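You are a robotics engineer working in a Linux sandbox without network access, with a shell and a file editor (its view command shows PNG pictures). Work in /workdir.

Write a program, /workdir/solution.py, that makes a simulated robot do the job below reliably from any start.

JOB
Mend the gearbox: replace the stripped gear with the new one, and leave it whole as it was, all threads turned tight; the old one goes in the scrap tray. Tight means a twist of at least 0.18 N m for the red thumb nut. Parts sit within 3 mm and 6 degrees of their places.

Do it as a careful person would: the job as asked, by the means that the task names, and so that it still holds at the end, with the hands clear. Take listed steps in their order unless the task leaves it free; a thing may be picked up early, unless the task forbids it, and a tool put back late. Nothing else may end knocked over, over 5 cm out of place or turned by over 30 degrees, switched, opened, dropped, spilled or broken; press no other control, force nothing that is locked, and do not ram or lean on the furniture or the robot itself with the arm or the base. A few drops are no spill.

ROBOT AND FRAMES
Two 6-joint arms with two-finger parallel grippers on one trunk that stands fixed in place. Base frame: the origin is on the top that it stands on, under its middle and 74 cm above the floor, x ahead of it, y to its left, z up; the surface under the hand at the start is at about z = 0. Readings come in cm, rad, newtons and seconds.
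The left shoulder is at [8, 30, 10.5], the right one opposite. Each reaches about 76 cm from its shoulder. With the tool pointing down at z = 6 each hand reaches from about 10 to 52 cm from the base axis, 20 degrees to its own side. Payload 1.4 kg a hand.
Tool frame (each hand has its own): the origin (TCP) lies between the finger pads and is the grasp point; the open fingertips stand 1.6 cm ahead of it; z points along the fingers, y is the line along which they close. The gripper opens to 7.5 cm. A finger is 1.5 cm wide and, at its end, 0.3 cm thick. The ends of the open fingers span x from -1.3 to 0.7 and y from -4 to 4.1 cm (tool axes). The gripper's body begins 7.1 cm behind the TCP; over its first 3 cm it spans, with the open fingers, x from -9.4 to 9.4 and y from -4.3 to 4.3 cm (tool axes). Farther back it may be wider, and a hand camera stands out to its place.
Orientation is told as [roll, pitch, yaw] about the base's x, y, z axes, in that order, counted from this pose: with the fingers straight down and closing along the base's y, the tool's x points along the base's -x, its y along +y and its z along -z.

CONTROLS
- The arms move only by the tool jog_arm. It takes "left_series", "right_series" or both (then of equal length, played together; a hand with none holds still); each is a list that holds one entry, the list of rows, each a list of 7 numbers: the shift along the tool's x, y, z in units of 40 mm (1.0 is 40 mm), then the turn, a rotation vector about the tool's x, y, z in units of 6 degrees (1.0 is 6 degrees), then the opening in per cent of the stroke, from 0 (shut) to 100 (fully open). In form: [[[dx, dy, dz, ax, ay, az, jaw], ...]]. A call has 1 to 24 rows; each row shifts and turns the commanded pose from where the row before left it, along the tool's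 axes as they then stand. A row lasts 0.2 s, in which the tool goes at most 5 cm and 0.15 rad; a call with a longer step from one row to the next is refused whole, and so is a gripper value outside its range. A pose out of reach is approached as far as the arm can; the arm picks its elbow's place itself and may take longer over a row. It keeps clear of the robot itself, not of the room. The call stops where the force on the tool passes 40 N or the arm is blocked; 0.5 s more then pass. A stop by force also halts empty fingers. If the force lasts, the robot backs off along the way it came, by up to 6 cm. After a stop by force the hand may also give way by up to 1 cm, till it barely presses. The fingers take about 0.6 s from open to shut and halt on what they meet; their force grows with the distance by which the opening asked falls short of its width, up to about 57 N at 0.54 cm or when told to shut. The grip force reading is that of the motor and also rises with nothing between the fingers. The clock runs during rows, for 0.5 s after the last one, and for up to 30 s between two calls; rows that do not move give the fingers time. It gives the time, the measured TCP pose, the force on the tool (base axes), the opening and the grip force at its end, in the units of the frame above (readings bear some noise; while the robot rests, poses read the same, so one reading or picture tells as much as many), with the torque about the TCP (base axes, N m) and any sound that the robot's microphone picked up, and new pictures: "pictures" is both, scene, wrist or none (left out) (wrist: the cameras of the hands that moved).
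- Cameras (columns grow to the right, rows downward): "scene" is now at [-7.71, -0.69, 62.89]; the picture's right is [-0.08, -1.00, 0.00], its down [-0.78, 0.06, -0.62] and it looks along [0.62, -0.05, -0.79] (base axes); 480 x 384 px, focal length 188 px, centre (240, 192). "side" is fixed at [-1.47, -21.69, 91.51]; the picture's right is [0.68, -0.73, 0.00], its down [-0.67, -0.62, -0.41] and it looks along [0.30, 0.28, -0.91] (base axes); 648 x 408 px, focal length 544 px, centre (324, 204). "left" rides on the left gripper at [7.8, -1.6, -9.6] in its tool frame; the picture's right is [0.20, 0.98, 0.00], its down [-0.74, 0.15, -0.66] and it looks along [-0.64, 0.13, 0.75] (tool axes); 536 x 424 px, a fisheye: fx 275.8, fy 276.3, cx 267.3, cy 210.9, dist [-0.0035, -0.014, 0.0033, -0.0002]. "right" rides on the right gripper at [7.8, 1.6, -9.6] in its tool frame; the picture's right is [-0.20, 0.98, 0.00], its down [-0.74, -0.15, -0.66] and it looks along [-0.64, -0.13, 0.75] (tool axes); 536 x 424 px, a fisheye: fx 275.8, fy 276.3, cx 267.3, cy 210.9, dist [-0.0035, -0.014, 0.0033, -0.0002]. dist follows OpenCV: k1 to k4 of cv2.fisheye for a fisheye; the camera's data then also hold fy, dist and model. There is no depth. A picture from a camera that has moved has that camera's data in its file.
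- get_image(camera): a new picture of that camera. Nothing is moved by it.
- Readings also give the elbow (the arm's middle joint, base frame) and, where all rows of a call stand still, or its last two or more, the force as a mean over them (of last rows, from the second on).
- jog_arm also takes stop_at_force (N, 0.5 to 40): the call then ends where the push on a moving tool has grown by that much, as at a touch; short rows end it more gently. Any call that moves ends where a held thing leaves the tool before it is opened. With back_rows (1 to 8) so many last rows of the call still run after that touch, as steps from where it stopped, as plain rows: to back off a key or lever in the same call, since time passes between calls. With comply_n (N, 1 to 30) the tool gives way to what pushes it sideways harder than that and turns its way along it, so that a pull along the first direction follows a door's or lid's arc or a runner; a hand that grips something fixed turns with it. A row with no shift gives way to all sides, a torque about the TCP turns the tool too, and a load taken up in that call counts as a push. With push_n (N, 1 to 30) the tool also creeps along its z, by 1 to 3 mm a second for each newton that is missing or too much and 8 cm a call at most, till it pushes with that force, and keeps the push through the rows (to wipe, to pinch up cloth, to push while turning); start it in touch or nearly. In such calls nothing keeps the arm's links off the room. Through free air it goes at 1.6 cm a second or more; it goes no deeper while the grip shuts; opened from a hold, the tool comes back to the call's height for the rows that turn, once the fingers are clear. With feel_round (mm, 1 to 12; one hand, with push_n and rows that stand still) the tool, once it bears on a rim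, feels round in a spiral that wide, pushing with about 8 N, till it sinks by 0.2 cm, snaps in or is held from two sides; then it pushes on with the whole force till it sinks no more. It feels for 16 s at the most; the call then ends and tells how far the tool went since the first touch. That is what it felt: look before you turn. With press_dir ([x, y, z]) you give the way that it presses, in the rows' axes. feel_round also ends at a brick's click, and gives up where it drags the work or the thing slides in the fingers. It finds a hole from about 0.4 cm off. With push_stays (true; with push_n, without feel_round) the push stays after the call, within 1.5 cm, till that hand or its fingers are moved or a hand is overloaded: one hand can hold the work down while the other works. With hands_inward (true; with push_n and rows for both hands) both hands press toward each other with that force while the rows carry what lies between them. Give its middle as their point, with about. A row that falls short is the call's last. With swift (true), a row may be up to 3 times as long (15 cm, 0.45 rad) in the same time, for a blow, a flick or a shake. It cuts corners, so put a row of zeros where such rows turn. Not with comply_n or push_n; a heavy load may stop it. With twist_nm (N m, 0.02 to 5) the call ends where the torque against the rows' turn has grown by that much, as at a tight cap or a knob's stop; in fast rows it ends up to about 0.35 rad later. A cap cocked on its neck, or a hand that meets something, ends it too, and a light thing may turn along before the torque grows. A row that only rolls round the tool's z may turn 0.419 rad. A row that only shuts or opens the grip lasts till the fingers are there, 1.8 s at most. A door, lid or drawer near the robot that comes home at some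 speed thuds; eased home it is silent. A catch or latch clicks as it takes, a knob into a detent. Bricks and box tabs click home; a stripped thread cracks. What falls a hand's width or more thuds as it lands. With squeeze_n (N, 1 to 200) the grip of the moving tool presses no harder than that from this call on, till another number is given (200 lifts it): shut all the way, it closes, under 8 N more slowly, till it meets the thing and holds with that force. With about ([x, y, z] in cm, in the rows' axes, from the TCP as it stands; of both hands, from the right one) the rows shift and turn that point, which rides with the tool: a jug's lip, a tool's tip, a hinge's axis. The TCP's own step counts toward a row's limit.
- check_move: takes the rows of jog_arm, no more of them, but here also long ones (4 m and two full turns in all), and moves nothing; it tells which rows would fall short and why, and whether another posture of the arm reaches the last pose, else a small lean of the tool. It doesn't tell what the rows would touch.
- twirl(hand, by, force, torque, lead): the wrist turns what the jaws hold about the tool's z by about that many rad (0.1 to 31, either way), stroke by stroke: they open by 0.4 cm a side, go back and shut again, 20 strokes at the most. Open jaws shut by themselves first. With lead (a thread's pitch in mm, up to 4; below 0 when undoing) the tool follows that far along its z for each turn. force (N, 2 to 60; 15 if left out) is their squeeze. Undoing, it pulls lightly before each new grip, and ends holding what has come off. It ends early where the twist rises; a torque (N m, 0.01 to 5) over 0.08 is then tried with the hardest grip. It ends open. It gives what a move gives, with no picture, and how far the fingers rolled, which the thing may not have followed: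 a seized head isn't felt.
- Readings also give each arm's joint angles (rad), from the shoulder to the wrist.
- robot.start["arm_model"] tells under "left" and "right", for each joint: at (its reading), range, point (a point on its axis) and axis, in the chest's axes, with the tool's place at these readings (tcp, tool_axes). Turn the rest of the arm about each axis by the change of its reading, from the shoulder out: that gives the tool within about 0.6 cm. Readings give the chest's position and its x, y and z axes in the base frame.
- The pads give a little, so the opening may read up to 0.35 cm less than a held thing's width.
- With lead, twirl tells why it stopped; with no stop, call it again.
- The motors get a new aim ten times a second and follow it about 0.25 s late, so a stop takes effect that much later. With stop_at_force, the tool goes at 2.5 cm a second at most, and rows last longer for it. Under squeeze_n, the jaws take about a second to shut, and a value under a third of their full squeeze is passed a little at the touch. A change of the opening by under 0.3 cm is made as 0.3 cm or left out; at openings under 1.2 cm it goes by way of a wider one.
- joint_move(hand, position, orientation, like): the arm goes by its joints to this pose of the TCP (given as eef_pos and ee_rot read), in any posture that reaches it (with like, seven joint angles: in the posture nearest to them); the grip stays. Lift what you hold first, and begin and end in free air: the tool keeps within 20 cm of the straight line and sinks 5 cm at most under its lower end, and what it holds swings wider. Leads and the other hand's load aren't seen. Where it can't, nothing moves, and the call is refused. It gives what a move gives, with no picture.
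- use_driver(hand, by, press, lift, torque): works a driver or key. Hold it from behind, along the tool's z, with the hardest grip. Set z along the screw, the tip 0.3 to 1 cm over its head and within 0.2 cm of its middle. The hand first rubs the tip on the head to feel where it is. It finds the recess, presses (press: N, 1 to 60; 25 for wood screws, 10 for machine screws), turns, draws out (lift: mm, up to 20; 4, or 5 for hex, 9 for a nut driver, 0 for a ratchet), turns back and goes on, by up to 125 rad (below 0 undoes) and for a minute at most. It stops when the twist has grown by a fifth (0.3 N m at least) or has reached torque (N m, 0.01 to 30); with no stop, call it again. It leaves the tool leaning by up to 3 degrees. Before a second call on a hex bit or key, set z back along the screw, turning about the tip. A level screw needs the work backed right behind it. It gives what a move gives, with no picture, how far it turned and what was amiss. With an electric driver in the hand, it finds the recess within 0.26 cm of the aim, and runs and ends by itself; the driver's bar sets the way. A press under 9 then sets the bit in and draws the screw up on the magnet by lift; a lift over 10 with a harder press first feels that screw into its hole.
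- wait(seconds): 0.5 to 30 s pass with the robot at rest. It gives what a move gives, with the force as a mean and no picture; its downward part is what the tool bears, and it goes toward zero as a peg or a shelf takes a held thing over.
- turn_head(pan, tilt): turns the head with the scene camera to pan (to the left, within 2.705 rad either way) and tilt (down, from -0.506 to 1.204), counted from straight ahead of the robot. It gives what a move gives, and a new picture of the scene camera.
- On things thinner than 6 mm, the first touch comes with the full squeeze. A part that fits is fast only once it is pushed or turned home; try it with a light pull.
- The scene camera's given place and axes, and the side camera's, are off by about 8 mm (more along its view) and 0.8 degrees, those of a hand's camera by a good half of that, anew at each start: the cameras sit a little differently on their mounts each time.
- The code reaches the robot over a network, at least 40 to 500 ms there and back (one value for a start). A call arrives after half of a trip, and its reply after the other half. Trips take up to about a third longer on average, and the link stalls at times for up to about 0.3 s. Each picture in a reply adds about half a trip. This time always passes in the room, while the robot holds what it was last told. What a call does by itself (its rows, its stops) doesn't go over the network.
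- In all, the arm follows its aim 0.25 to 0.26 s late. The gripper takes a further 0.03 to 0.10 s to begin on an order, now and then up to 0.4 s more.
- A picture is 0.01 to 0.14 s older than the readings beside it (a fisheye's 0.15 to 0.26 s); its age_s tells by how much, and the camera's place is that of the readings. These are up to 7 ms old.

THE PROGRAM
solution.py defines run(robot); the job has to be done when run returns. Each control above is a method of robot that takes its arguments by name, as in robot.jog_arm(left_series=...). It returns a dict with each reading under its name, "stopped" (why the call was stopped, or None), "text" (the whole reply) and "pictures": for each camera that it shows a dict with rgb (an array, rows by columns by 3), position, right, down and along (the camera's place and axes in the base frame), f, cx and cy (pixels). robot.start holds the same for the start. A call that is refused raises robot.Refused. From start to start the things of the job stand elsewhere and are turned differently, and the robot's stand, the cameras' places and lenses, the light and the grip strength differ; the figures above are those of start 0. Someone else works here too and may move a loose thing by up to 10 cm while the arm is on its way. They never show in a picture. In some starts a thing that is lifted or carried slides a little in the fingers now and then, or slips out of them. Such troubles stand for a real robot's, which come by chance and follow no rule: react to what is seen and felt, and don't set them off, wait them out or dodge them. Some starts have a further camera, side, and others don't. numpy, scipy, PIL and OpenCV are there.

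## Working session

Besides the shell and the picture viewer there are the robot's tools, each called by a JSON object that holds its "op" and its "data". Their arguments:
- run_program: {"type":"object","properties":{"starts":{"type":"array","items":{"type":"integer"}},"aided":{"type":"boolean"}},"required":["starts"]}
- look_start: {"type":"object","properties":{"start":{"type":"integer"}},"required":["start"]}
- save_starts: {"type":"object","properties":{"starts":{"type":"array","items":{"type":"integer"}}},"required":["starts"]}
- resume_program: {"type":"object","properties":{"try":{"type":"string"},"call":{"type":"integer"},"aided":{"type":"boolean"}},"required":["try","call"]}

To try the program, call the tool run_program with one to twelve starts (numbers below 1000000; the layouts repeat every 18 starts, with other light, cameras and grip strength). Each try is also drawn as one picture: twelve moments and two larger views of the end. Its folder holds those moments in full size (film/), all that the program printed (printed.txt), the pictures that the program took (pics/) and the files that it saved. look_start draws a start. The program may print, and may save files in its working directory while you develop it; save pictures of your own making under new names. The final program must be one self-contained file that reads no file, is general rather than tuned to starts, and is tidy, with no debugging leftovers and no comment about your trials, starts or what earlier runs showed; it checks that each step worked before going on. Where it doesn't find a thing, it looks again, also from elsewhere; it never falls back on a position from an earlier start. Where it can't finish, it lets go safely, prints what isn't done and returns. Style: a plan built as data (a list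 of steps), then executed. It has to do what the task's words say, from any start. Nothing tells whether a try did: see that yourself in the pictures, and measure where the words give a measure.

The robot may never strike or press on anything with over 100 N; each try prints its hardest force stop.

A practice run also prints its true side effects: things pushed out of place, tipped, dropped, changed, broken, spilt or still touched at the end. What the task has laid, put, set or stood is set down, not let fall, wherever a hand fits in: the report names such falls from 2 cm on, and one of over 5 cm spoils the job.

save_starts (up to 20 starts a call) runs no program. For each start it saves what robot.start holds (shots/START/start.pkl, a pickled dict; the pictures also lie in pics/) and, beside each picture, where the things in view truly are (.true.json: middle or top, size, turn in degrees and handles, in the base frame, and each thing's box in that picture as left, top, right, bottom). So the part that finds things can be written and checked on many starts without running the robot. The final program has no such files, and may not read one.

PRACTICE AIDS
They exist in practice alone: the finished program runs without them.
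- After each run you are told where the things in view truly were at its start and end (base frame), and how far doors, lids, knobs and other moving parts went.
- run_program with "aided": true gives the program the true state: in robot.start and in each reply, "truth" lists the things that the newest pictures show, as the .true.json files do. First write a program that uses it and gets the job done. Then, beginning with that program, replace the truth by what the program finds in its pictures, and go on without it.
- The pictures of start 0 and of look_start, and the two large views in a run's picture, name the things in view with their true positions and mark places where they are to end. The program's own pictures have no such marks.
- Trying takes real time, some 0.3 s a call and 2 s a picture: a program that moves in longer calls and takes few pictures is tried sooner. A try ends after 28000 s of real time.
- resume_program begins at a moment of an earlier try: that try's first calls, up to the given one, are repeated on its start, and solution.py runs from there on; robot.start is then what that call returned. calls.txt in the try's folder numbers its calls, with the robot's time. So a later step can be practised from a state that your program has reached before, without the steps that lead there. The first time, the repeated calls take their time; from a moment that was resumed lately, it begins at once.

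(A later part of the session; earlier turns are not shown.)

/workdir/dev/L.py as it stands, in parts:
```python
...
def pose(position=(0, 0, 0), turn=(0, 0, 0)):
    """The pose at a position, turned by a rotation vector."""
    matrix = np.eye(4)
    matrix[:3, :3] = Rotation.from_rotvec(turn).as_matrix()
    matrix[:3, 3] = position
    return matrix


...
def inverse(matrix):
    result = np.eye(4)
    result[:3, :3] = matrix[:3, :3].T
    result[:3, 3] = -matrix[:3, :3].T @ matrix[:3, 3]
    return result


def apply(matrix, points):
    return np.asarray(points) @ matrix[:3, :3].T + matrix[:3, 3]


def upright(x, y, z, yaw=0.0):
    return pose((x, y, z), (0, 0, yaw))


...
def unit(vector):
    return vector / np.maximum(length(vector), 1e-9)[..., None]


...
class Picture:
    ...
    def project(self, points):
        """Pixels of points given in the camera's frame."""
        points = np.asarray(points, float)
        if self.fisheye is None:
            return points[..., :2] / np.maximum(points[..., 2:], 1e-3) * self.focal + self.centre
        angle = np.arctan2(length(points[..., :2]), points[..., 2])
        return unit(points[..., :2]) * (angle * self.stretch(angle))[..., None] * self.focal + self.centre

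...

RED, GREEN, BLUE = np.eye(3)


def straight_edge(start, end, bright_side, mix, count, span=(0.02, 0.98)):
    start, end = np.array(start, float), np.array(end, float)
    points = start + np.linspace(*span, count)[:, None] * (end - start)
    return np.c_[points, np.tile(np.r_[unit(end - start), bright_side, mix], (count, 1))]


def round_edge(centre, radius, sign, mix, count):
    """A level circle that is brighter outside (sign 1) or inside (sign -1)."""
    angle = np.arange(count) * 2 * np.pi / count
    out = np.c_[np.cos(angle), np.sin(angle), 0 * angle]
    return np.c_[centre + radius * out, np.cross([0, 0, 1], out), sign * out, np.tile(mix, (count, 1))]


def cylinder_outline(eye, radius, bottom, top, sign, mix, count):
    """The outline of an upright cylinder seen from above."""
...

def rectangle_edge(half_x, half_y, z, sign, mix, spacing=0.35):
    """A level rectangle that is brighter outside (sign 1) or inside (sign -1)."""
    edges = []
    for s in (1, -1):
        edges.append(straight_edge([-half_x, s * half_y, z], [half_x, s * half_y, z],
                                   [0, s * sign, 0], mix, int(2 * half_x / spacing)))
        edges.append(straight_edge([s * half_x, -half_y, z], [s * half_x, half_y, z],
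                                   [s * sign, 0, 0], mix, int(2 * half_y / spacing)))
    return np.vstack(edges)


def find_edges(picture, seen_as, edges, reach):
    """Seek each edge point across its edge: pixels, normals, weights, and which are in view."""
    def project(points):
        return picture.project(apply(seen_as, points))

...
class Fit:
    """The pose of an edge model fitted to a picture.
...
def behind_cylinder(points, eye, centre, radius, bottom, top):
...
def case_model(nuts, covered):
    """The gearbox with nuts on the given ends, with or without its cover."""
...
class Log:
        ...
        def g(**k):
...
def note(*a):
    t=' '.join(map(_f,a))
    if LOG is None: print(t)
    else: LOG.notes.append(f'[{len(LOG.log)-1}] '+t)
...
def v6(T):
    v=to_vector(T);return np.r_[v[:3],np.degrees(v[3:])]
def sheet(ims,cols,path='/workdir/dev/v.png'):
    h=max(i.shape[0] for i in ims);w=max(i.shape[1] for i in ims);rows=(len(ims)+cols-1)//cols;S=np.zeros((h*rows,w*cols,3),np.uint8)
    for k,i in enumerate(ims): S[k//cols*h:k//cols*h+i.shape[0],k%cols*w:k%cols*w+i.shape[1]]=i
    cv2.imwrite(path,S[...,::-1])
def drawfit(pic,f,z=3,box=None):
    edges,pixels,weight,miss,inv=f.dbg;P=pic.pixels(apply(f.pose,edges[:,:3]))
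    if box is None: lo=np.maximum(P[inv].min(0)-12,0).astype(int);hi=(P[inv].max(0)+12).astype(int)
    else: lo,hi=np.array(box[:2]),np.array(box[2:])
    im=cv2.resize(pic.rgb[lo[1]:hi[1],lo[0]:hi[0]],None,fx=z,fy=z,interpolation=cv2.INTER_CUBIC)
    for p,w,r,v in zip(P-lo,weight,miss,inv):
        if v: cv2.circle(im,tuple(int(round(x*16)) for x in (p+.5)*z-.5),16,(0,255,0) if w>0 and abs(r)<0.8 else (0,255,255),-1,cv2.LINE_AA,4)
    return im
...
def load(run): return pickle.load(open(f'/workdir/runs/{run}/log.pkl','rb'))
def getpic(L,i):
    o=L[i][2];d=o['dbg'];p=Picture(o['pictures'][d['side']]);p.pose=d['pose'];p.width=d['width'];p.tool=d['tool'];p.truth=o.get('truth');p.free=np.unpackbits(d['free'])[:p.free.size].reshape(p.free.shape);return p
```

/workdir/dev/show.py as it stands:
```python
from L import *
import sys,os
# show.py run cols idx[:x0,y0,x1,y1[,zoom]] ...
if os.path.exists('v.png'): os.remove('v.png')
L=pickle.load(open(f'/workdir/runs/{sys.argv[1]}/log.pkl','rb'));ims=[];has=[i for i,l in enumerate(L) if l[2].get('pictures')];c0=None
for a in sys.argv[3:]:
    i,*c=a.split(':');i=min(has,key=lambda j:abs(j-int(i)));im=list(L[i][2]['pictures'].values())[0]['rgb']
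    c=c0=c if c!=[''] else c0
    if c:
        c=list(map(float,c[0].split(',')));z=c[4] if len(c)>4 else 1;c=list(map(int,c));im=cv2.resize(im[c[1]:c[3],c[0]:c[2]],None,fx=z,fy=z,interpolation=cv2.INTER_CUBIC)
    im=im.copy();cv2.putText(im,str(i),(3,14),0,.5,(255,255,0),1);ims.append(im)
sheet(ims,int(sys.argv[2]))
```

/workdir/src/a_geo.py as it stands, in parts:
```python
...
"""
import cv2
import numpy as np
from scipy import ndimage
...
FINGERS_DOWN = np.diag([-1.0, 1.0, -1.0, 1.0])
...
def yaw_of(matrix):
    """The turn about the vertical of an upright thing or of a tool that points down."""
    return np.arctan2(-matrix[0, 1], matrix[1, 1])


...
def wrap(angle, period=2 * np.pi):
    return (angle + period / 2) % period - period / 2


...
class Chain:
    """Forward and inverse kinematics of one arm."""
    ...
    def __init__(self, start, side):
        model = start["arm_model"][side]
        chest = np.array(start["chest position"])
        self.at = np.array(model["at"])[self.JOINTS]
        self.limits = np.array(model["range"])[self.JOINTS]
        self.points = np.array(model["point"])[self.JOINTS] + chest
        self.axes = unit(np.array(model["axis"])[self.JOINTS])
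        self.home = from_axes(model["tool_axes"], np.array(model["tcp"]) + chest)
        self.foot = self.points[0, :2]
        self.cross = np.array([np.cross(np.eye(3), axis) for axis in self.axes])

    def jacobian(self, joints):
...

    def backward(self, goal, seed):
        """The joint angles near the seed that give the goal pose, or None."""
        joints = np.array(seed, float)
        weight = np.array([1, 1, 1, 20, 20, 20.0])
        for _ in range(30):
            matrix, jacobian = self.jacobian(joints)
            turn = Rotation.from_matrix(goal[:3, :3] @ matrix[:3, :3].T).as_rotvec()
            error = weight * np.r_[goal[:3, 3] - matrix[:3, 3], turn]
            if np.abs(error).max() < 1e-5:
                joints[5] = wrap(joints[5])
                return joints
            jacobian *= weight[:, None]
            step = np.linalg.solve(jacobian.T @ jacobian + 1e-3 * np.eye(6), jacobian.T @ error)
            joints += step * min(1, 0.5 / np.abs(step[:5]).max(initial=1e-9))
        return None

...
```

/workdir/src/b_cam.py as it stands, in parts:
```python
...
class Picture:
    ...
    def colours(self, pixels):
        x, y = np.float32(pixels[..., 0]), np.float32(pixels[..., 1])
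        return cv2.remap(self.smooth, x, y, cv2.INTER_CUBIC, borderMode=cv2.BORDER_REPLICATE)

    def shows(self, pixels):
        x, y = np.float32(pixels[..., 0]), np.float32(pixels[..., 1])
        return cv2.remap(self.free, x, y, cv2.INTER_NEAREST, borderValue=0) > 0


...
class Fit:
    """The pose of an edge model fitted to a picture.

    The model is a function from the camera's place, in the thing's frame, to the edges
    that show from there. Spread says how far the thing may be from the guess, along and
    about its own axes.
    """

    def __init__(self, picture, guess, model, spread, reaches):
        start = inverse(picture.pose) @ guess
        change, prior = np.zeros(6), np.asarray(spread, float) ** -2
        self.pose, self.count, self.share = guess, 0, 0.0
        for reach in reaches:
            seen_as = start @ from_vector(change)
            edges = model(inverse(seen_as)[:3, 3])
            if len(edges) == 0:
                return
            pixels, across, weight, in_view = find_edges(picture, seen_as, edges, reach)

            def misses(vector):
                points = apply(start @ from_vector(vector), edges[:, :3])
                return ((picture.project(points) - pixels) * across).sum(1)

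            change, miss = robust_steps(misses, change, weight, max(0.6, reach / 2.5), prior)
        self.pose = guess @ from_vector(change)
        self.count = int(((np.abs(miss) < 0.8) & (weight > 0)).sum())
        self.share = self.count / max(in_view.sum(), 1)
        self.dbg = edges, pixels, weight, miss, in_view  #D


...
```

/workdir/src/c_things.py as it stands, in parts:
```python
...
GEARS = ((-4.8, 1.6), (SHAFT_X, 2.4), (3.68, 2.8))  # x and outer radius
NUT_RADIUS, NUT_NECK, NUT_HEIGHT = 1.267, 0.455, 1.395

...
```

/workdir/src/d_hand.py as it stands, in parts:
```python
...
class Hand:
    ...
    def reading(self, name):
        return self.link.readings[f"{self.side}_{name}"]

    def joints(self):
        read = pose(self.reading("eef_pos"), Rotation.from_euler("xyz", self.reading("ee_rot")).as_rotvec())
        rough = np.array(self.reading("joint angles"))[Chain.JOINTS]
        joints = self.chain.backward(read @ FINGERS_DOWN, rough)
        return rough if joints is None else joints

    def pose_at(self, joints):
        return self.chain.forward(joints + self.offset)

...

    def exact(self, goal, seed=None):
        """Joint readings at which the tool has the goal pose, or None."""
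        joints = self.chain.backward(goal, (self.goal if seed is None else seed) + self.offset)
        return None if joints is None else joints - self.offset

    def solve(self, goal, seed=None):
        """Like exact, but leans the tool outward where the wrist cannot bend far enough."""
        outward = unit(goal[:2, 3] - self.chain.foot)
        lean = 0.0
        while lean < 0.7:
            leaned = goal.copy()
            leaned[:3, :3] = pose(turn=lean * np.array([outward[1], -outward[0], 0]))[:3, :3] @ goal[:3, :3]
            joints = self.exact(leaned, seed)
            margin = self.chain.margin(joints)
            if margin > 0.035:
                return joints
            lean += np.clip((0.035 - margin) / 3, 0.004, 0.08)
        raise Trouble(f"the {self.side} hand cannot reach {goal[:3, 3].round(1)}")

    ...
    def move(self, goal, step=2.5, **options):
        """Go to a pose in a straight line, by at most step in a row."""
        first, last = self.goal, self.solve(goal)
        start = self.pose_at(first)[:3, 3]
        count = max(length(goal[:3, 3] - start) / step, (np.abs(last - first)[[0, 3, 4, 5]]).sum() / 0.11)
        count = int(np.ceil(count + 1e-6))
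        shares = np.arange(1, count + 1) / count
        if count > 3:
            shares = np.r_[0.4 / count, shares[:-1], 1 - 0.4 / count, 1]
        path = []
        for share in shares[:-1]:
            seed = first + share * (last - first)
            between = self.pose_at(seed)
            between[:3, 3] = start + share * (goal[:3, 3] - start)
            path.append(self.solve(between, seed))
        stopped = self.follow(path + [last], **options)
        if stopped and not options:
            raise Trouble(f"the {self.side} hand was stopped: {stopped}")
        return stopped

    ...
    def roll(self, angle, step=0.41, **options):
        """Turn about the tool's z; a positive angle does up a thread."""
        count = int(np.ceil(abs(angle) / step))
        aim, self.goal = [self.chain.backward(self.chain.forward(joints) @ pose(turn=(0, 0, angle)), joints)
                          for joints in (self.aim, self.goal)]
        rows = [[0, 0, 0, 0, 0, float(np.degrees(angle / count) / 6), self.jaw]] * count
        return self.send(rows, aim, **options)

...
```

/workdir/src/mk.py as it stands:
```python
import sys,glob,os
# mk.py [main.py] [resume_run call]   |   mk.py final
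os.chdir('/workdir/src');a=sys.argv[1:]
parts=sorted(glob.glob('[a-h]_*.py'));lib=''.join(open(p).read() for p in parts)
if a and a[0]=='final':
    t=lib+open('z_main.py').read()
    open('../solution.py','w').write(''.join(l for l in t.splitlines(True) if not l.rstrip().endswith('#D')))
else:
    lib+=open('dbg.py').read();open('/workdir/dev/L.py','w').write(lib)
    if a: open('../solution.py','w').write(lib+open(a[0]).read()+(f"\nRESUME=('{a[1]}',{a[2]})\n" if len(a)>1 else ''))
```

```bash
cd /workdir; awk -F'[][]' '$2>67' runs/012_start1/notes.txt | grep -v "settle" | sed 's/0 / /g;s/0\]/]/g' | cut -c1-230
```

```text
[75] put nut [-0.21 0.09 0.44] [-0.14 -0.07 -0.37] 2.48
[8] [[red thumb [20.5 5.2 6.4] -86.0 ] [red thumb [33.5 -27.8 1.1] -176.0 ]]
[83] [[red thumb [20.5 5.2 6.4] -86.0 ] [red thumb [33.5 -27.8 1.1] -176.0 ]]
[89] case 186 0.85 [-0.12 0.4 -0.18 0.51 -0.53 -2.91]
[92] case 241 0.86 [-0.28 0.08 -0.11 0.27 -0.48 -3.05]
[95] case 276 0.98 [-0.4 -0.2 -0.14 0.02 -0.24 -2.56]
[95] mount 0.98
[95] left offset [-0.2 0.0 0.4 0.3 0.4 0.9] [0.02 -0.08 -0.03] 0.94
[101] case 194 0.91 [0.42 -0.18 0.16 0.53 -0.63 -0.09]
[151] [0.01 -0.13 1.59] q6 1.82 lag 0.37 F [0.6 -0.4 -0.1] Tz -0.02 w 2.48 pull [0.5 -0.27 -0.07]
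[161] put nut [-0.29 -0.32 3.79] [-0.03 0.11 -0.26] 2.48
[166] [[red thumb [14.0 12.3 0.7] -154.0 ] [red thumb [33.5 -27.8 1.1] -176.0 ]]
[169] [[red thumb [14.0 12.3 0.7] -154.0 ] [red thumb [33.5 -27.8 1.1] -176.0 ]]
[175] case 281 0.91 [-0.35 0.18 0.29 0.16 0.57 0.34]
[188] pick cover 1.15 [[gearbox c [21.0 -3.3 6.4] -86.0 ]]
[193] case 258 0.91 [0.05 -0.07 0.07 -0.14 0.0 -0.1]
[193] [[gearbox c [21.2 -3.1 8.7] -86.0 ] [gearbox c [21.0 -3.2 3.2] -86.0 ]]
[199] put cover [-0.42 1.18 3.45] [0.06 0.03 0.01] 1.15
[204] [[gearbox c [34.2 -5.2 1.2] -91.0 ]]
[207] [[gearbox c [34.2 -5.2 1.2] -91.0 ]]
[213] case 193 0.76 [0.0 0.17 0.01 0.1 0.19 -0.27]
[23] pick stripped 1.66 [[stripped  [21.1 -2.0 3.9] -78.0 ]]
[235] case 193 0.74 [-0.13 0.06 0.02 -0.08 0.08 0.19]
[235] [[gearbox c [21.0 -3.2 3.2] -86.0 ] [small gea [20.7 1.6 3.9] -86.0 ] [large gea [21.3 -6.9 3.9] -86.0 ] [new gear [26.2 -25.4 1.6] -78.0 ] [gearbox c [34.2 -5.2 1.2] -91.0 ] [stripped  [21.1 -1.9 8.0] -78.0 ] [gearbox l [56
[241] put stripped [0.47 -0.35 5.08] [0.09 0.13 -0.16] 1.66
[246] [[stripped  [24.2 23.3 1.6] -10.0 ]]
[249] [[stripped  [24.2 23.3 1.6] -10.0 ]]
[267] pick new 1.58 [[new gear [26.2 -25.4 1.6] -78.0 ]]
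[275] case 25 0.91 [-0.03 -0.02 0.0 0.04 0.26 0.15]
[275] [[gearbox c [21.0 -3.2 3.2] -86.0 ] [small gea [20.7 1.6 3.9] -86.0 ] [large gea [21.3 -6.9 3.9] -86.0 ] [new gear [20.9 -1.9 8.5] -16.0 1] [gearbox c [34.2 -5.2 1.2] -91.0 ] [stripped  [24.2 23.3 1.6] -10.0 ] [gearbox l [56
[275] phase 3.65
[286] case 243 0.93 [0.04 0.03 -0.0 -0.08 -0.08 -0.25]
[286] above [-0.01 -0.06 2.79] [[new gear [20.9 -2.0 6.7] -12.0 1] [gearbox c [21.0 -3.2 3.2] -86.0 ]]
[29] case 221 0.96 [-0.06 -0.05 -0.04 0.1 0.17 0.04]
[29] pressed [-0.06 -0.03 -0.01] [0.01 0.02 6.27] [[new gear [20.9 -2.0 3.9] -12.0 1] [gearbox c [21.0 -3.2 3.2] -86.0 ]]
[295] case 249 0.93 [0.05 0.02 0.06 -0.18 -0.03 0.06]
[295] [[gearbox c [21.0 -3.2 3.2] -86.0 ] [small gea [20.7 1.6 3.9] -86.0 ] [large gea [21.3 -6.9 3.9] -86.0 ] [new gear [20.9 -2.0 3.9] -12.0 ] [gearbox c [34.2 -5.2 1.2] -91.0 ] [stripped  [24.2 23.3 1.6] -10.0 ] [gearbox l [56.
[312] pick cover 1.15 [[gearbox c [34.2 -5.2 1.2] -91.0 ]]
[321] case 258 0.92 [-0.12 0.01 -0.06 0.19 -0.15 0.04]
[332] case 244 0.88 [0.05 0.04 0.02 -0.01 -0.09 -0.11]
[332] above [-0.01 0.07 1.51] [[gearbox c [21.0 -2.9 8.0] -87.0 1] [gearbox c [21.0 -3.2 3.2] -86.0 ]]
[336] case 227 0.87 [-0.09 -0.09 -0.06 0.07 0.11 0.2]
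[336] pressed [-0.13 -0.0 -0.21] [1.12 0.99 5.84] [[gearbox c [21.0 -3.1 6.4] -87.0 1] [gearbox c [21.0 -3.2 3.2] -86.0 ]]
[341] case 252 0.88 [0.11 0.07 0.06 0.01 -0.1 -0.11]
[341] [[gearbox c [21.0 -3.1 6.4] -87.0 ] [gearbox c [21.0 -3.2 3.2] -86.0 ]]
```

```bash
cd /workdir
cd dev; python3 - <<'E'
from L import *
L=load('012_start1');print([(i,l[2]['dbg']['side'][0]) for i,l in enumerate(L) if 'dbg' in l[2]])
E
python3 show.py 012_start1 4 175:110,40,430,320 190: 193: 207: 213: 225: 235: 249: 258: 269: 275: 295:
```

```text
[(4, 'r'), (7, 'r'), (10, 'r'), (15, 'r'), (68, 'r'), (73, 'r'), (77, 'r'), (80, 'r'), (83, 'r'), (89, 'l'), (92, 'l'), (95, 'l'), (101, 'l'), (155, 'l'), (159, 'l'), (163, 'l'), (166, 'l'), (169, 'l'), (175, 'r'), (180, 'r'), (183, 'r'), (187, 'r'), (190, 'r'), (193, 'r'), (197, 'r'), (201, 'r'), (204, 'r'), (207, 'r'), (213, 'l'), (219, 'l'), (222, 'l'), (229, 'l'), (232, 'l'), (235, 'l'), (239, 'l'), (243, 'l'), (246, 'l'), (249, 'l'), (256, 'r'), (259, 'r'), (266, 'r'), (269, 'r'), (272, 'r'), (275, 'r'), (286, 'r'), (290, 'r'), (295, 'r'), (301, 'r'), (304, 'r'), (311, 'r'), (314, 'r'), (317, 'r'), (321, 'r'), (332, 'r'), (336, 'r'), (341, 'r')]
```

View /workdir/dev/v.png

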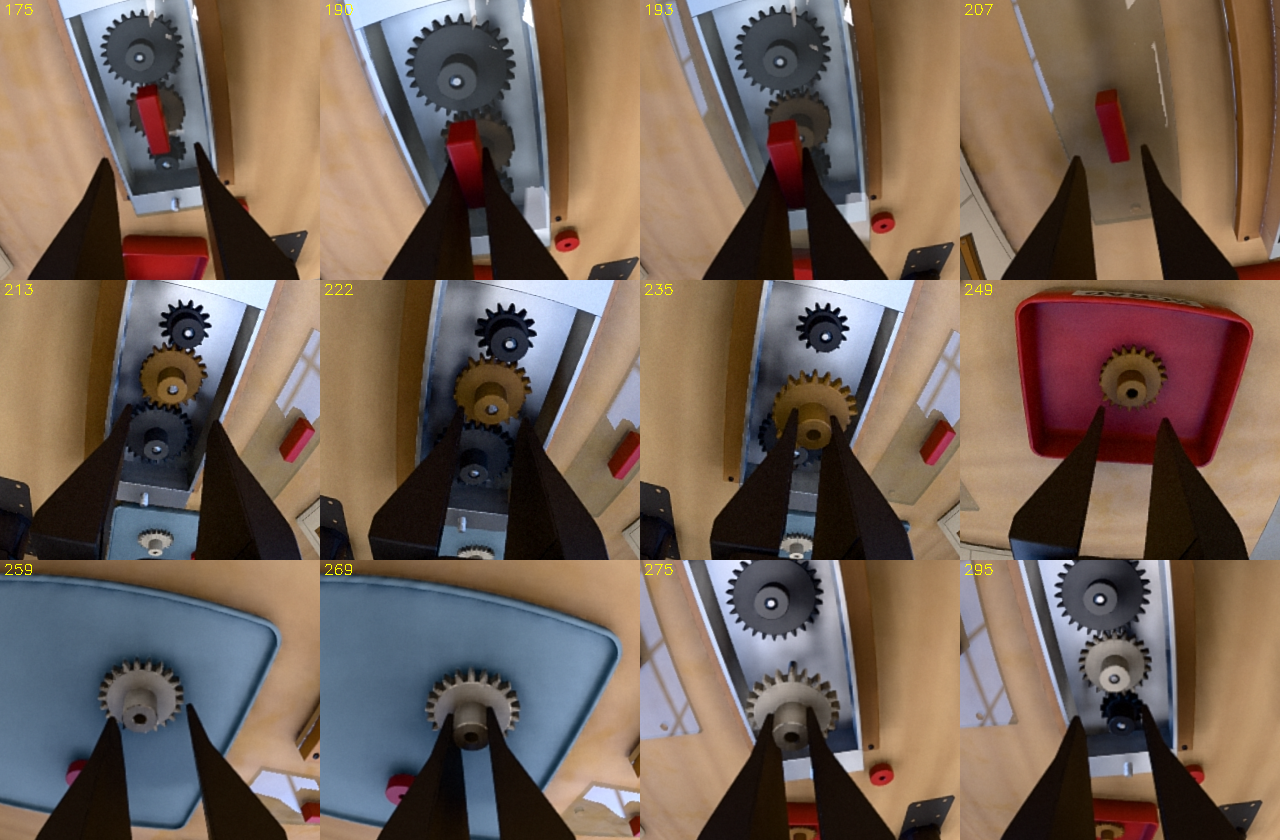

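```bash
cd /workdir/dev; python3 show.py 012_start1 3 259:190,115,320,235,3.3 269:200,135,330,255,3.3 275: 286: 290: 235:200,115,330,235,3.3
```

```text
(no output)
```

View /workdir/dev/v.png

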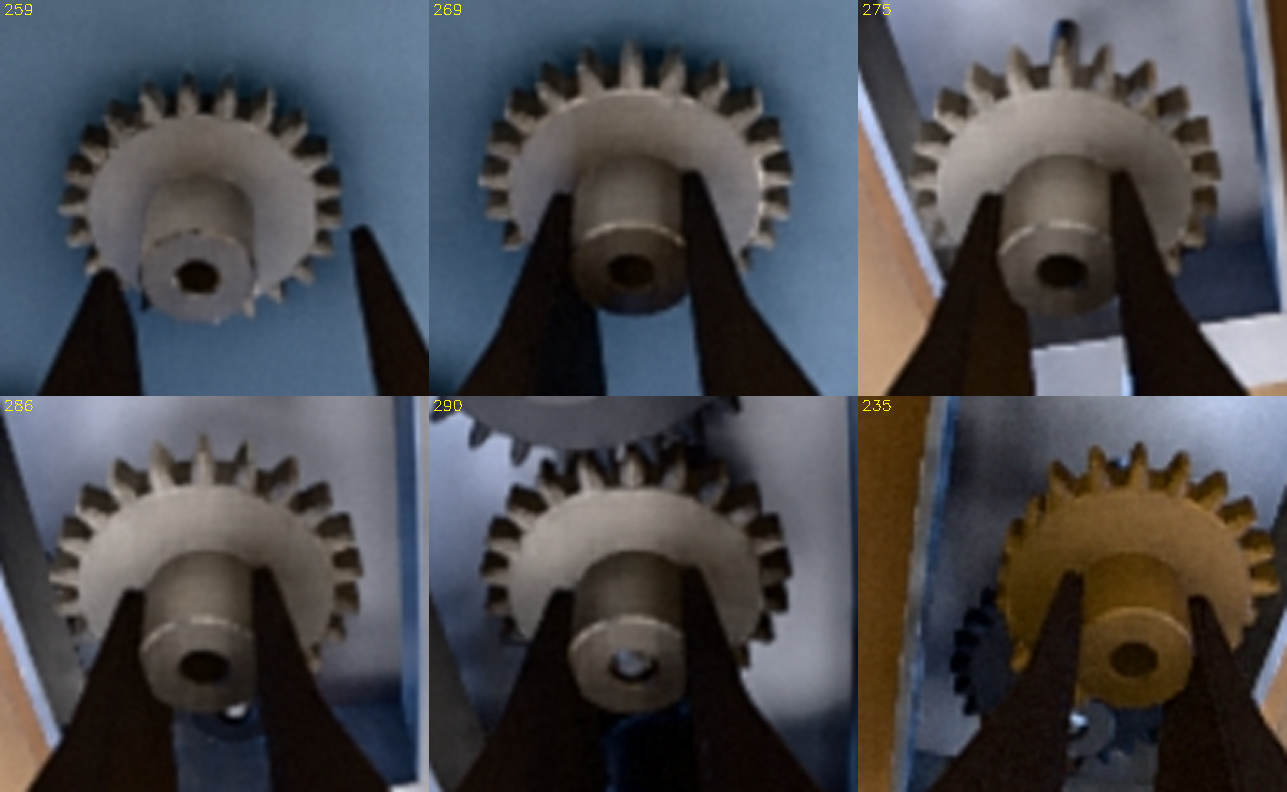

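```bash
cd /workdir/src; python3 - <<'E'
s=open('b_cam.py').read()
s=s.replace('''def rectangle_edge(''','''def box_outline(eye, low, high, mix, spacing=0.15):
    """The outline of a box that is darker than what lies behind it."""
    corners = np.array([low, high], float)
    edges = []
    for a, b, along in ((0, 1, 2), (1, 2, 0), (2, 0, 1)):
        for i, j in np.ndindex(2, 2):
            outward = np.zeros(3)
            outward[[a, b]] = 2 * i - 1, 2 * j - 1
            ends = corners.copy()
            ends[:, a], ends[:, b] = corners[i, a], corners[j, b]
            facing = (eye - ends[0]) * outward > 0
            if facing[a] != facing[b]:
                outward[a if facing[a] else b] = 0
                size = corners[1, along] - corners[0, along]
                span = (0.15 / size, 1 - 0.15 / size)
                side = outward - np.dot(outward, unit(eye - ends[0])) * unit(eye - ends[0])
                edges.append(straight_edge(*ends, side, mix, int(size / spacing), span))
    return np.vstack(edges)


def rectangle_edge(''').replace("RED, GREEN, BLUE = np.eye(3)","RED, GREEN, BLUE = np.eye(3)\nNOT_RED = GREEN - 0.4 * RED")
open('b_cam.py','w').write(s)
E
python3 mk.py; cd ../dev; cat > dimfit.py <<'E'
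from L import *
def dimfit(D,mod,x,reach=(5,3,2,2,2)):
    x=np.array(x,float)
    for rc in reach:
        obs=[]
        for p,T in D:
            S=inverse(p.pose)@T;eye=inverse(S)[:3,3];E=mod(x)(eye);obs.append((p,S,E,eye,find_edges(p,S,E,rc)))
        dP=[[ (lambda A:(A[:,:3]-E[:,:3])/1e-5 if len(A)==len(E) else 0*E[:,:3])(mod(x+1e-5*np.eye(len(x))[k])(eye)) for k in range(len(x))] for p,S,E,eye,_ in obs]
        def res(y):
            return np.concatenate([((p.project(apply(S,E[:,:3]+np.tensordot(y-x,d,1)))-px)*ac).sum(1)*w for (p,S,E,eye,(px,ac,w,_)),d in zip(obs,dP)])
        o=least_squares(res,x,loss='cauchy',f_scale=.5);x=o.x
    print(x.round(3),np.median(abs(o.fun[o.fun!=0])));return x
E
python3 - <<'E'
from dimfit import *
L=load('012_start1');g=[t for t in L[0][2]['truth'] if t['name']=='gearbox case'][0];G0=upright(*g['centre'][:2],0,np.radians(g['yaw']))
def cs(i,nuts,cov):
    p=getpic(L,i);return p,Fit(p,G0,case_model(nuts,cov),[2,2,2,.15,.15,.15],(30,20,12,8,5,3,2,2)).pose
D=[cs(i,(1,-1),True) for i in (4,7,10,89,92,95,175,180,183,187,190)];D=[(p,G@pose((0,0,5.2))) for p,G in D]
mod=lambda x:lambda eye:box_outline(eye,[-x[0],-x[1],x[2]],[x[0],x[1],x[3]],NOT_RED)
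x=dimfit(D,mod,[2,.6,.5,2.3]);ims=[]
for p,T in D:
    a=Fit(p,T,mod(x),[.5,.5,.5,.1,.1,.1],(6,4,3,2,2));b=Fit(p,T,mod(x),[.5,.5,.001,.001,.001,.1],(6,4,3,2,2));note(a.count,a.share,v6(inverse(T)@a.pose),v6(inverse(T)@b.pose)[[0,1,5]],b.share)
    ims.append(drawfit(p,a,3))
ims=[ims[k] for k in (0,4,6,10)]
D=[cs(i,(),False) for i in (213,219,222,229,232,290,295)];D=[(p,G@pose((-1.16,0,2.72))) for p,G in D]
def mod(x):
    def m(eye):
        E=round_edge([0,0,x[1]],x[0],-1,RED,88);E=E[~behind_cylinder(E[:,:3],eye,(0,0),.9,.8,2.45)]
        return np.vstack([E,round_edge([0,0,x[3]],x[2],1,RED,20)])
    return m
x=dimfit(D,mod,[1.95,.8,.3,2.4])
for p,T in D:
    a=Fit(p,T,mod(x),[.5,.5,.5,.1,.1,.001],(6,4,3,2,2));b=Fit(p,T,mod(x),[.5,.5,.001,.001,.001,.001],(6,4,3,2,2));note(a.count,a.share,v6(inverse(T)@a.pose),v6(inverse(T)@b.pose)[[0,1]],b.share)
    ims.append(drawfit(p,a,3))
sheet(ims[:4]+[ims[k] for k in (4,7,9,10)],4)
E
```

```text
[1.968 0.538 0.388 2.222] 0.4703407110162797
47 0.98 [-0.11 0.03 -0.10 0.76 -1.25 0.18] [-0.08 -0.01 0.52] 0.98
85 1.00 [0.01 0.01 0.07 1.25 0.00 0.18] [-0.00 0.02 0.16] 0.99
89 0.99 [0.01 -0.03 0.10 0.18 0.92 -0.18] [0.04 0.00 -0.70] 0.97
53 0.87 [-0.05 -0.06 0.10 -0.58 4.01 -0.52] [0.09 -0.03 -0.91] 0.87
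90 1.00 [0.02 -0.04 0.11 -0.59 -0.07 0.16] [0.03 0.02 -0.04] 0.99
88 0.98 [0.01 -0.06 0.10 -0.77 -0.34 0.04] [-0.01 -0.01 0.37] 0.99
79 0.88 [-0.01 0.02 -0.03 3.10 1.85 0.41] [0.05 -0.07 0.35] 0.77
82 0.91 [0.07 -0.05 0.01 1.12 -1.31 0.73] [0.05 -0.08 0.49] 0.86
70 0.78 [-0.02 -0.13 -0.06 -2.57 0.63 0.28] [0.03 -0.06 0.09] 0.59
69 0.77 [-0.02 0.13 -0.06 4.73 -0.58 -0.14] [0.02 -0.06 0.13] 0.61
34 0.94 [0.14 -0.03 0.08 -3.39 -3.35 2.36] [0.05 0.01 3.55] 0.76
[1.913 0.814 0.343 2.35 ] 0.38996764316394994
88 0.84 [-0.10 -0.10 0.16 -1.92 0.30 -0.00] [-0.02 -0.05] 0.73
96 0.89 [-0.00 -0.05 0.01 -1.11 -0.16 0.00] [0.00 -0.03] 0.87
71 0.80 [0.02 -0.01 -0.01 -0.72 -0.64 0.00] [-0.00 0.00] 0.79
47 0.76 [-0.02 -0.04 0.02 -0.74 -0.14 -0.00] [-0.01 -0.01] 0.76
58 0.77 [0.00 -0.01 -0.02 -0.67 -0.57 -0.00] [-0.02 -0.00] 0.73
57 0.76 [0.03 -0.05 0.06 -0.57 -1.40 0.00] [-0.07 -0.03] 0.73
89 0.89 [0.01 -0.03 -0.01 -0.14 -1.17 -0.00] [-0.02 -0.03] 0.86
```

View /workdir/dev/v.png

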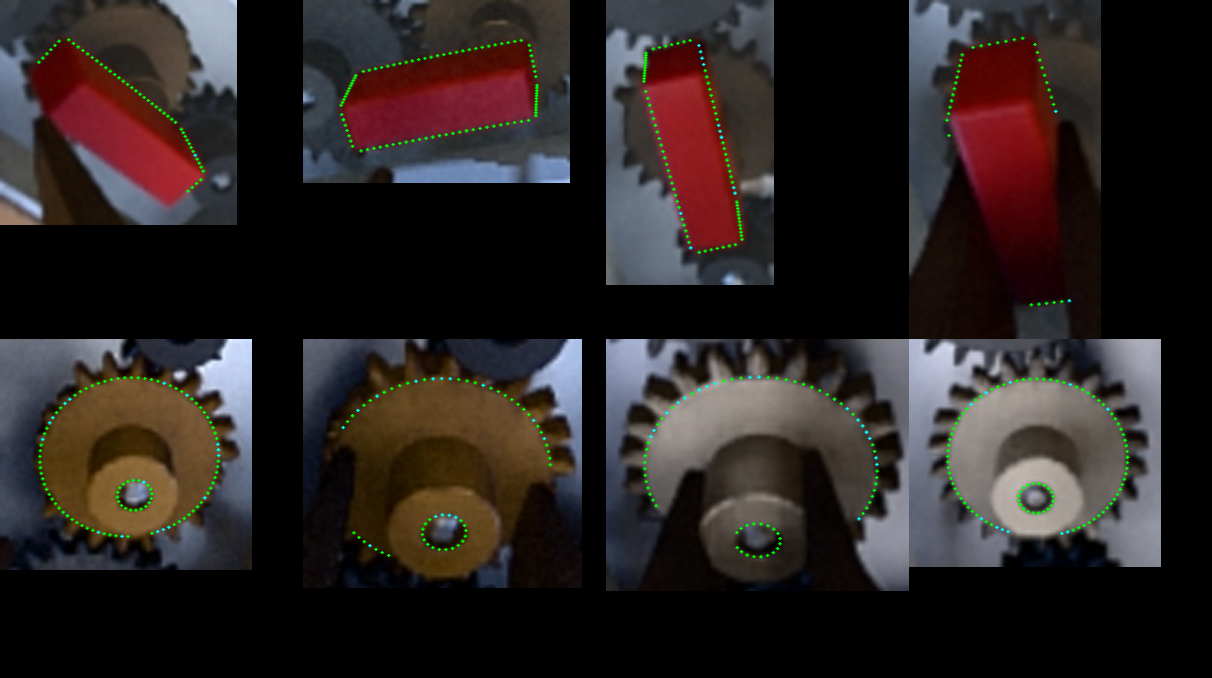

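```bash
cd /workdir/src; python3 - <<'E'
s=open('a_geo.py').read()
s=s.replace("import cv2\n","from collections import namedtuple\n\nimport cv2\n")
s=s.replace('''        self.foot = self.points[0, :2]
''','''        self.foot = self.points[0, :2]
        self.mirror = np.sign(self.axes[0, 2])
''')
s=s.replace('''    def backward(self, goal, seed):
        """The joint angles near the seed that give the goal pose, or None."""
        joints = np.array(seed, float)
''','''    def bearing(self, position):
        return np.arctan2(position[1] - self.foot[1], position[0] - self.foot[0])

    def backward(self, goal):
        """The joint angles that give the goal pose with the elbow up, or None."""
        bearing = self.bearing(goal[:, 3])
        joints = np.array([self.mirror * bearing, 0.3, 1.7, 1.2, np.pi / 2, self.mirror * wrap(bearing - yaw_of(goal))])
''').replace('''                joints[5] = wrap(joints[5])
''','').replace("np.abs(step[:5]).max(initial=1e-9)","np.abs(step).max()")
open('a_geo.py','w').write(s)

s=open('b_cam.py').read()
s=s.replace('''        self.pose, self.count, self.share = guess, 0, 0.0
''','''        self.pose, self.count, self.share, self.cost = guess, 0, 0.0, 1.0
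''')
s=s.replace('''        self.count = int(((np.abs(miss) < 0.8) & (weight > 0)).sum())
        self.share = self.count / max(in_view.sum(), 1)
''','''        miss = np.where(weight > 0, np.abs(miss), np.inf)
        lengthwise = np.abs(edges[:, 3]) > 0.7
        groups = [in_view & lengthwise, in_view & ~lengthwise]
        self.count = int((miss < 1).sum())
        self.share = min([(miss[group] < 1).mean() for group in groups if group.sum() > 8], default=0.0)
        self.cost = np.minimum(miss[in_view] ** 2, 1).mean() if in_view.any() else 1.0
''').replace('''    about its own axes.
    """''','''    about its own axes. Count is the number of edge points that were met, and share their
    part of those in view, lengthwise or crosswise, whichever is less.
    """''')
open('b_cam.py','w').write(s)

s=open('c_things.py').read()
s=s.replace("NUT_RADIUS, NUT_NECK","HANDLE_HALF, HANDLE_BOTTOM, HANDLE_TOP = (1.97, 0.57), 0.45, 2.27\nGEAR_ROOT, GEAR_DISC, GEAR_HEIGHT = 1.92, 0.81, 2.37\nNUT_RADIUS, NUT_NECK")
s+='''
def cover_model(eye):
    """The red handle of the clear cover; the frame lies in the middle of the cover's lower face."""
    return box_outline(eye, [-HANDLE_HALF[0], -HANDLE_HALF[1], HANDLE_BOTTOM], [*HANDLE_HALF, HANDLE_TOP], NOT_RED)


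def gear_model(eye):
    """The disc and bore of the middle gear; its frame lies in the middle of its lower face."""
    disc = round_edge([0, 0, GEAR_DISC], GEAR_ROOT, -1, RED, 88)
    hidden = behind_cylinder(disc[:, :3], eye, (0, 0), 0.9, GEAR_DISC, GEAR_HEIGHT + 0.05)
    return np.vstack([disc[~hidden], round_edge([0, 0, GEAR_HEIGHT], 0.335, 1, RED, 24)])


def tooth_phase(picture, gear, teeth, radius, z, mix):
    """The angle of a tooth in the gear's frame, and how clearly the teeth show (0 to 1)."""
    ring = round_edge([0, 0, z], radius, 1, mix, 12 * teeth)[:, :3]
    pixels = picture.pixels(apply(gear, ring))[None]
    values = picture.colours(pixels)[0] @ mix
    values -= ndimage.uniform_filter1d(values, 12, mode="wrap")
    eye = apply(inverse(gear), picture.pose[:3, 3])
    use = ndimage.minimum_filter1d(picture.shows(pixels)[0], 12, mode="wrap")
    use &= ~behind_cylinder(ring, eye, (0, 0), 0.9, GEAR_DISC, GEAR_HEIGHT)
    wave = (values * np.exp(1j * teeth * np.arctan2(ring[:, 1], ring[:, 0])))[use].sum()
    return np.angle(wave) / teeth, np.abs(wave) / max(np.abs(values[use]).sum(), 1e-9)

'''
open('c_things.py','w').write(s)

s=open('d_hand.py').read()
s=s.replace("self.chain.backward(read @ FINGERS_DOWN, rough)","self.chain.backward(read @ FINGERS_DOWN)")
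s=s.replace('''        rough = np.array(self.reading("joint angles"))[Chain.JOINTS]
''','').replace("return rough if joints is None else joints",'return np.array(self.reading("joint angles"))[Chain.JOINTS] if joints is None else joints')
s=s.replace("def exact(self, goal, seed=None)","def exact(self, goal)").replace("self.chain.backward(goal, (self.goal if seed is None else seed) + self.offset)","self.chain.backward(goal)")
s=s.replace("def solve(self, goal, seed=None)","def solve(self, goal)").replace("self.exact(leaned, seed)","self.exact(leaned)")
s=s.replace('''            seed = first + share * (last - first)
            between = self.pose_at(seed)
''','''            between = self.pose_at(first + share * (last - first))
''').replace("self.solve(between, seed)","self.solve(between)")
s=s.replace("pose(turn=(0, 0, angle)), joints)","pose(turn=(0, 0, angle)))")
open('d_hand.py','w').write(s)
E
python3 mk.py; cd ../dev; python3 - <<'E'
from dimfit import *
L=load('012_start1');g=[t for t in L[0][2]['truth'] if t['name']=='gearbox case'][0];G0=upright(*g['centre'][:2],0,np.radians(g['yaw']))
def cs(i,nuts,cov):
    p=getpic(L,i);return p,Fit(p,G0,case_model(nuts,cov),[2,2,2,.15,.15,.15],(30,20,12,8,5,3,2,2))
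for i in (213,222,235,275,286,290,295):
    p,f=cs(i,(),False);G=f.pose
    note(i,f.count,f.share,f.cost,'large',[(lambda a:(np.degrees(a[0]),a[1]))(tooth_phase(p,G@pose((3.68,0,2.72)),26,r,z,-BLUE)) for r,z in ((2.5,.7),(2.6,.6),(2.65,.4))],'small',[(lambda a:(np.degrees(a[0]),a[1]))(tooth_phase(p,G@pose((-4.8,0,2.72)),14,r,z,-BLUE)) for r,z in ((1.4,.6),)])
for i in (256,259,266,269,272,275,286,290,295):
    p=getpic(L,i);t=[t for t in p.truth if t['name']=='new gear' and 'centre' in t][0];T=upright(*t['centre'][:2],t['centre'][2]-1.2,np.radians(t['yaw']))
    f=Fit(p,T,gear_model,[1,1,.3,.05,.05,.001],(20,14,10,6,4,3,2,2));note(i,f.count,f.share,f.cost,v6(inverse(T)@f.pose),[(lambda a:(np.degrees(a[0]),a[1]))(tooth_phase(p,f.pose,22,r,z,m)) for r,z,m in ((2.0,.8,RED),(2.1,.7,RED),(2.2,.6,RED),(2.2,.6,RED-BLUE))])
D=[cs(i,(1,-1),True) for i in (4,7,10,89,92,95,175,180,183,187,190)];D=[(p,G.pose@pose((0,0,5.2))) for p,G in D]
for mix in (GREEN,GREEN-.2*RED,NOT_RED):
    mod=lambda x:lambda eye:box_outline(eye,[-x[0],-x[1],x[2]],[x[0],x[1],x[3]],mix)
    x=dimfit(D,mod,[2,.6,.5,2.3]);F=[Fit(p,T,mod(x),[.5,.5,.5,.1,.1,.1],(6,4,3,2,2)) for p,T in D];note([f.cost for f in F]);note(np.std([v6(inverse(T)@f.pose) for f,(p,T) in zip(F,D)],0))
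E
```

```text
Traceback (most recent call last):
  File "<stdin>", line 1, in <module>
  File "/workdir/dev/dimfit.py", line 1, in <module>
    from L import *
  File "/workdir/dev/L.py", line 393
    return np.vstack([cylinder_outline(eye, HANDLE_HALF, HANDLE_BOTTOM, HANDLE_TOP = (1.97, 0.57), 0.45, 2.27
                                                                                                         ^^^^
SyntaxError: invalid syntax. Perhaps you forgot a comma?
```

```bash
cd /workdir/src; python3 - <<'E'
s=open('c_things.py').read()
s=s.replace("cylinder_outline(eye, HANDLE_HALF, HANDLE_BOTTOM, HANDLE_TOP = (1.97, 0.57), 0.45, 2.27\nGEAR_ROOT, GEAR_DISC, GEAR_HEIGHT = 1.92, 0.81, 2.37\n","cylinder_outline(eye, ")
open('c_things.py','w').write(s)
E
python3 mk.py; cd ../dev; cat > t6.py <<'E'
from dimfit import *
L=load('012_start1');g=[t for t in L[0][2]['truth'] if t['name']=='gearbox case'][0];G0=upright(*g['centre'][:2],0,np.radians(g['yaw']))
def cs(i,nuts,cov):
    p=getpic(L,i);return p,Fit(p,G0,case_model(nuts,cov),[2,2,2,.15,.15,.15],(30,20,12,8,5,3,2,2))
for i in (213,222,235,275,286,290,295):
    p,f=cs(i,(),False);G=f.pose
    note(i,f.count,f.share,f.cost,'large',[(lambda a:(np.degrees(a[0]),a[1]))(tooth_phase(p,G@pose((3.68,0,2.72)),26,r,z,-BLUE)) for r,z in ((2.5,.7),(2.6,.6),(2.65,.4))],'small',[(lambda a:(np.degrees(a[0]),a[1]))(tooth_phase(p,G@pose((-4.8,0,2.72)),14,r,z,-BLUE)) for r,z in ((1.4,.6),)])
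for i in (256,259,266,269,272,275,286,290,295):
    p=getpic(L,i);t=[t for t in p.truth if t['name']=='new gear' and 'centre' in t][0];T=upright(*t['centre'][:2],t['centre'][2]-1.2,np.radians(t['yaw']))
    f=Fit(p,T,gear_model,[1,1,.3,.05,.05,.001],(20,14,10,6,4,3,2,2));note(i,f.count,f.share,f.cost,v6(inverse(T)@f.pose),[(lambda a:(np.degrees(a[0]),a[1]))(tooth_phase(p,f.pose,22,r,z,m)) for r,z,m in ((2.0,.8,RED),(2.1,.7,RED),(2.2,.6,RED),(2.2,.6,RED-BLUE))])
D=[cs(i,(1,-1),True) for i in (4,7,10,89,92,95,175,180,183,187,190)];D=[(p,G.pose@pose((0,0,5.2))) for p,G in D]
for mix in (GREEN,GREEN-.2*RED,NOT_RED):
    mod=lambda x:lambda eye:box_outline(eye,[-x[0],-x[1],x[2]],[x[0],x[1],x[3]],mix)
    x=dimfit(D,mod,[2,.6,.5,2.3]);F=[Fit(p,T,mod(x),[.5,.5,.5,.1,.1,.1],(6,4,3,2,2)) for p,T in D];note([f.cost for f in F]);note(np.std([v6(inverse(T)@f.pose) for f,(p,T) in zip(F,D)],0))
E
python3 t6.py
```

```text
213 194 0.74 0.29 large [[-6.61 0.33] [0.99 0.24] [0.86 0.63]] small [[0.73 0.66]]
222 162 0.68 0.30 large [[5.67 0.47] [1.94 0.31] [1.19 0.53]] small [[1.07 0.67]]
235 198 0.73 0.30 large [[-4.76 0.16] [-2.46 0.50] [-0.45 0.53]] small [[0.69 0.67]]
275 250 0.74 0.12 large [[-0.12 0.70] [0.08 0.73] [0.30 0.71]] small [[7.74 0.18]]
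286 243 0.76 0.11 large [[-0.11 0.67] [0.08 0.73] [0.26 0.71]] small [[-6.43 0.41]]
290 222 0.93 0.08 large [[-0.30 0.60] [-0.05 0.66] [0.29 0.61]] small [[-3.80 0.65]]
295 249 0.75 0.11 large [[-0.14 0.68] [0.03 0.71] [0.23 0.68]] small [[-2.37 0.68]]
256 96 0.90 0.22 [0.35 0.11 0.05 -1.36 -0.11 0.00] [[0.95 0.76] [0.94 0.72] [0.88 0.56] [0.88 0.74]]
259 77 0.83 0.33 [0.27 0.14 -0.11 -1.06 -0.41 -0.00] [[0.97 0.74] [0.68 0.70] [0.27 0.48] [0.55 0.68]]
266 60 0.76 0.30 [0.32 0.05 0.07 -0.38 -1.71 0.00] [[-1.03 0.64] [-0.56 0.76] [-0.37 0.59] [-0.04 0.63]]
269 65 0.81 0.29 [0.30 0.01 0.07 -1.86 0.62 0.00] [[1.47 0.72] [1.25 0.70] [0.59 0.37] [1.18 0.65]]
272 69 0.82 0.23 [0.41 0.07 0.03 -2.55 -0.50 0.00] [[0.51 0.75] [0.06 0.66] [-1.34 0.33] [0.53 0.51]]
275 68 0.73 0.23 [0.34 -0.03 0.35 -1.46 0.23 -0.00] [[0.97 0.73] [1.40 0.70] [1.60 0.20] [1.23 0.53]]
286 72 0.86 0.17 [0.42 -0.03 0.33 -1.54 -0.35 -0.00] [[0.57 0.73] [0.78 0.70] [0.91 0.21] [0.33 0.57]]
290 70 0.84 0.34 [0.35 0.17 0.20 0.17 -0.07 -0.00] [[0.60 0.68] [0.79 0.72] [1.69 0.39] [-0.04 0.62]]
295 101 0.91 0.18 [0.41 0.12 0.19 -0.27 -0.06 -0.00] [[0.85 0.67] [1.05 0.55] [5.91 0.10] [0.84 0.62]]
[1.969 0.531 0.386 2.25 ] 0.35127483569877854
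[0.33 0.07 0.22 0.43 0.09 0.15 0.30 0.51 0.36 0.33 0.33]
[0.10 0.05 0.24 2.04 2.33 0.53]
[1.969 0.535 0.39  2.236] 0.39866158068723667
[0.13 0.04 0.17 0.36 0.05 0.10 0.21 0.30 0.34 0.24 0.20]
[0.06 0.06 0.09 2.13 1.95 0.74]
[1.968 0.538 0.388 2.222] 0.4703407110162797
[0.07 0.03 0.08 0.20 0.03 0.06 0.19 0.20 0.28 0.26 0.13]
[0.06 0.06 0.08 2.21 1.80 0.72]
```

```bash
cd /workdir/src; sed -i 's/= (1.97, 0.57), 0.45, 2.27/= (1.97, 0.54), 0.39, 2.23/' c_things.py; python3 mk.py; cd ../dev; python3 - <<'E'
exec(open('t6.py').read().split('for i in')[0])
ims=[]
for i in (213,235,286): p,f=cs(i,(),False);ims.append(drawfit(p,f,2,(170,0,380,300)))
sheet(ims,3)
E
```

```text
(no output)
```

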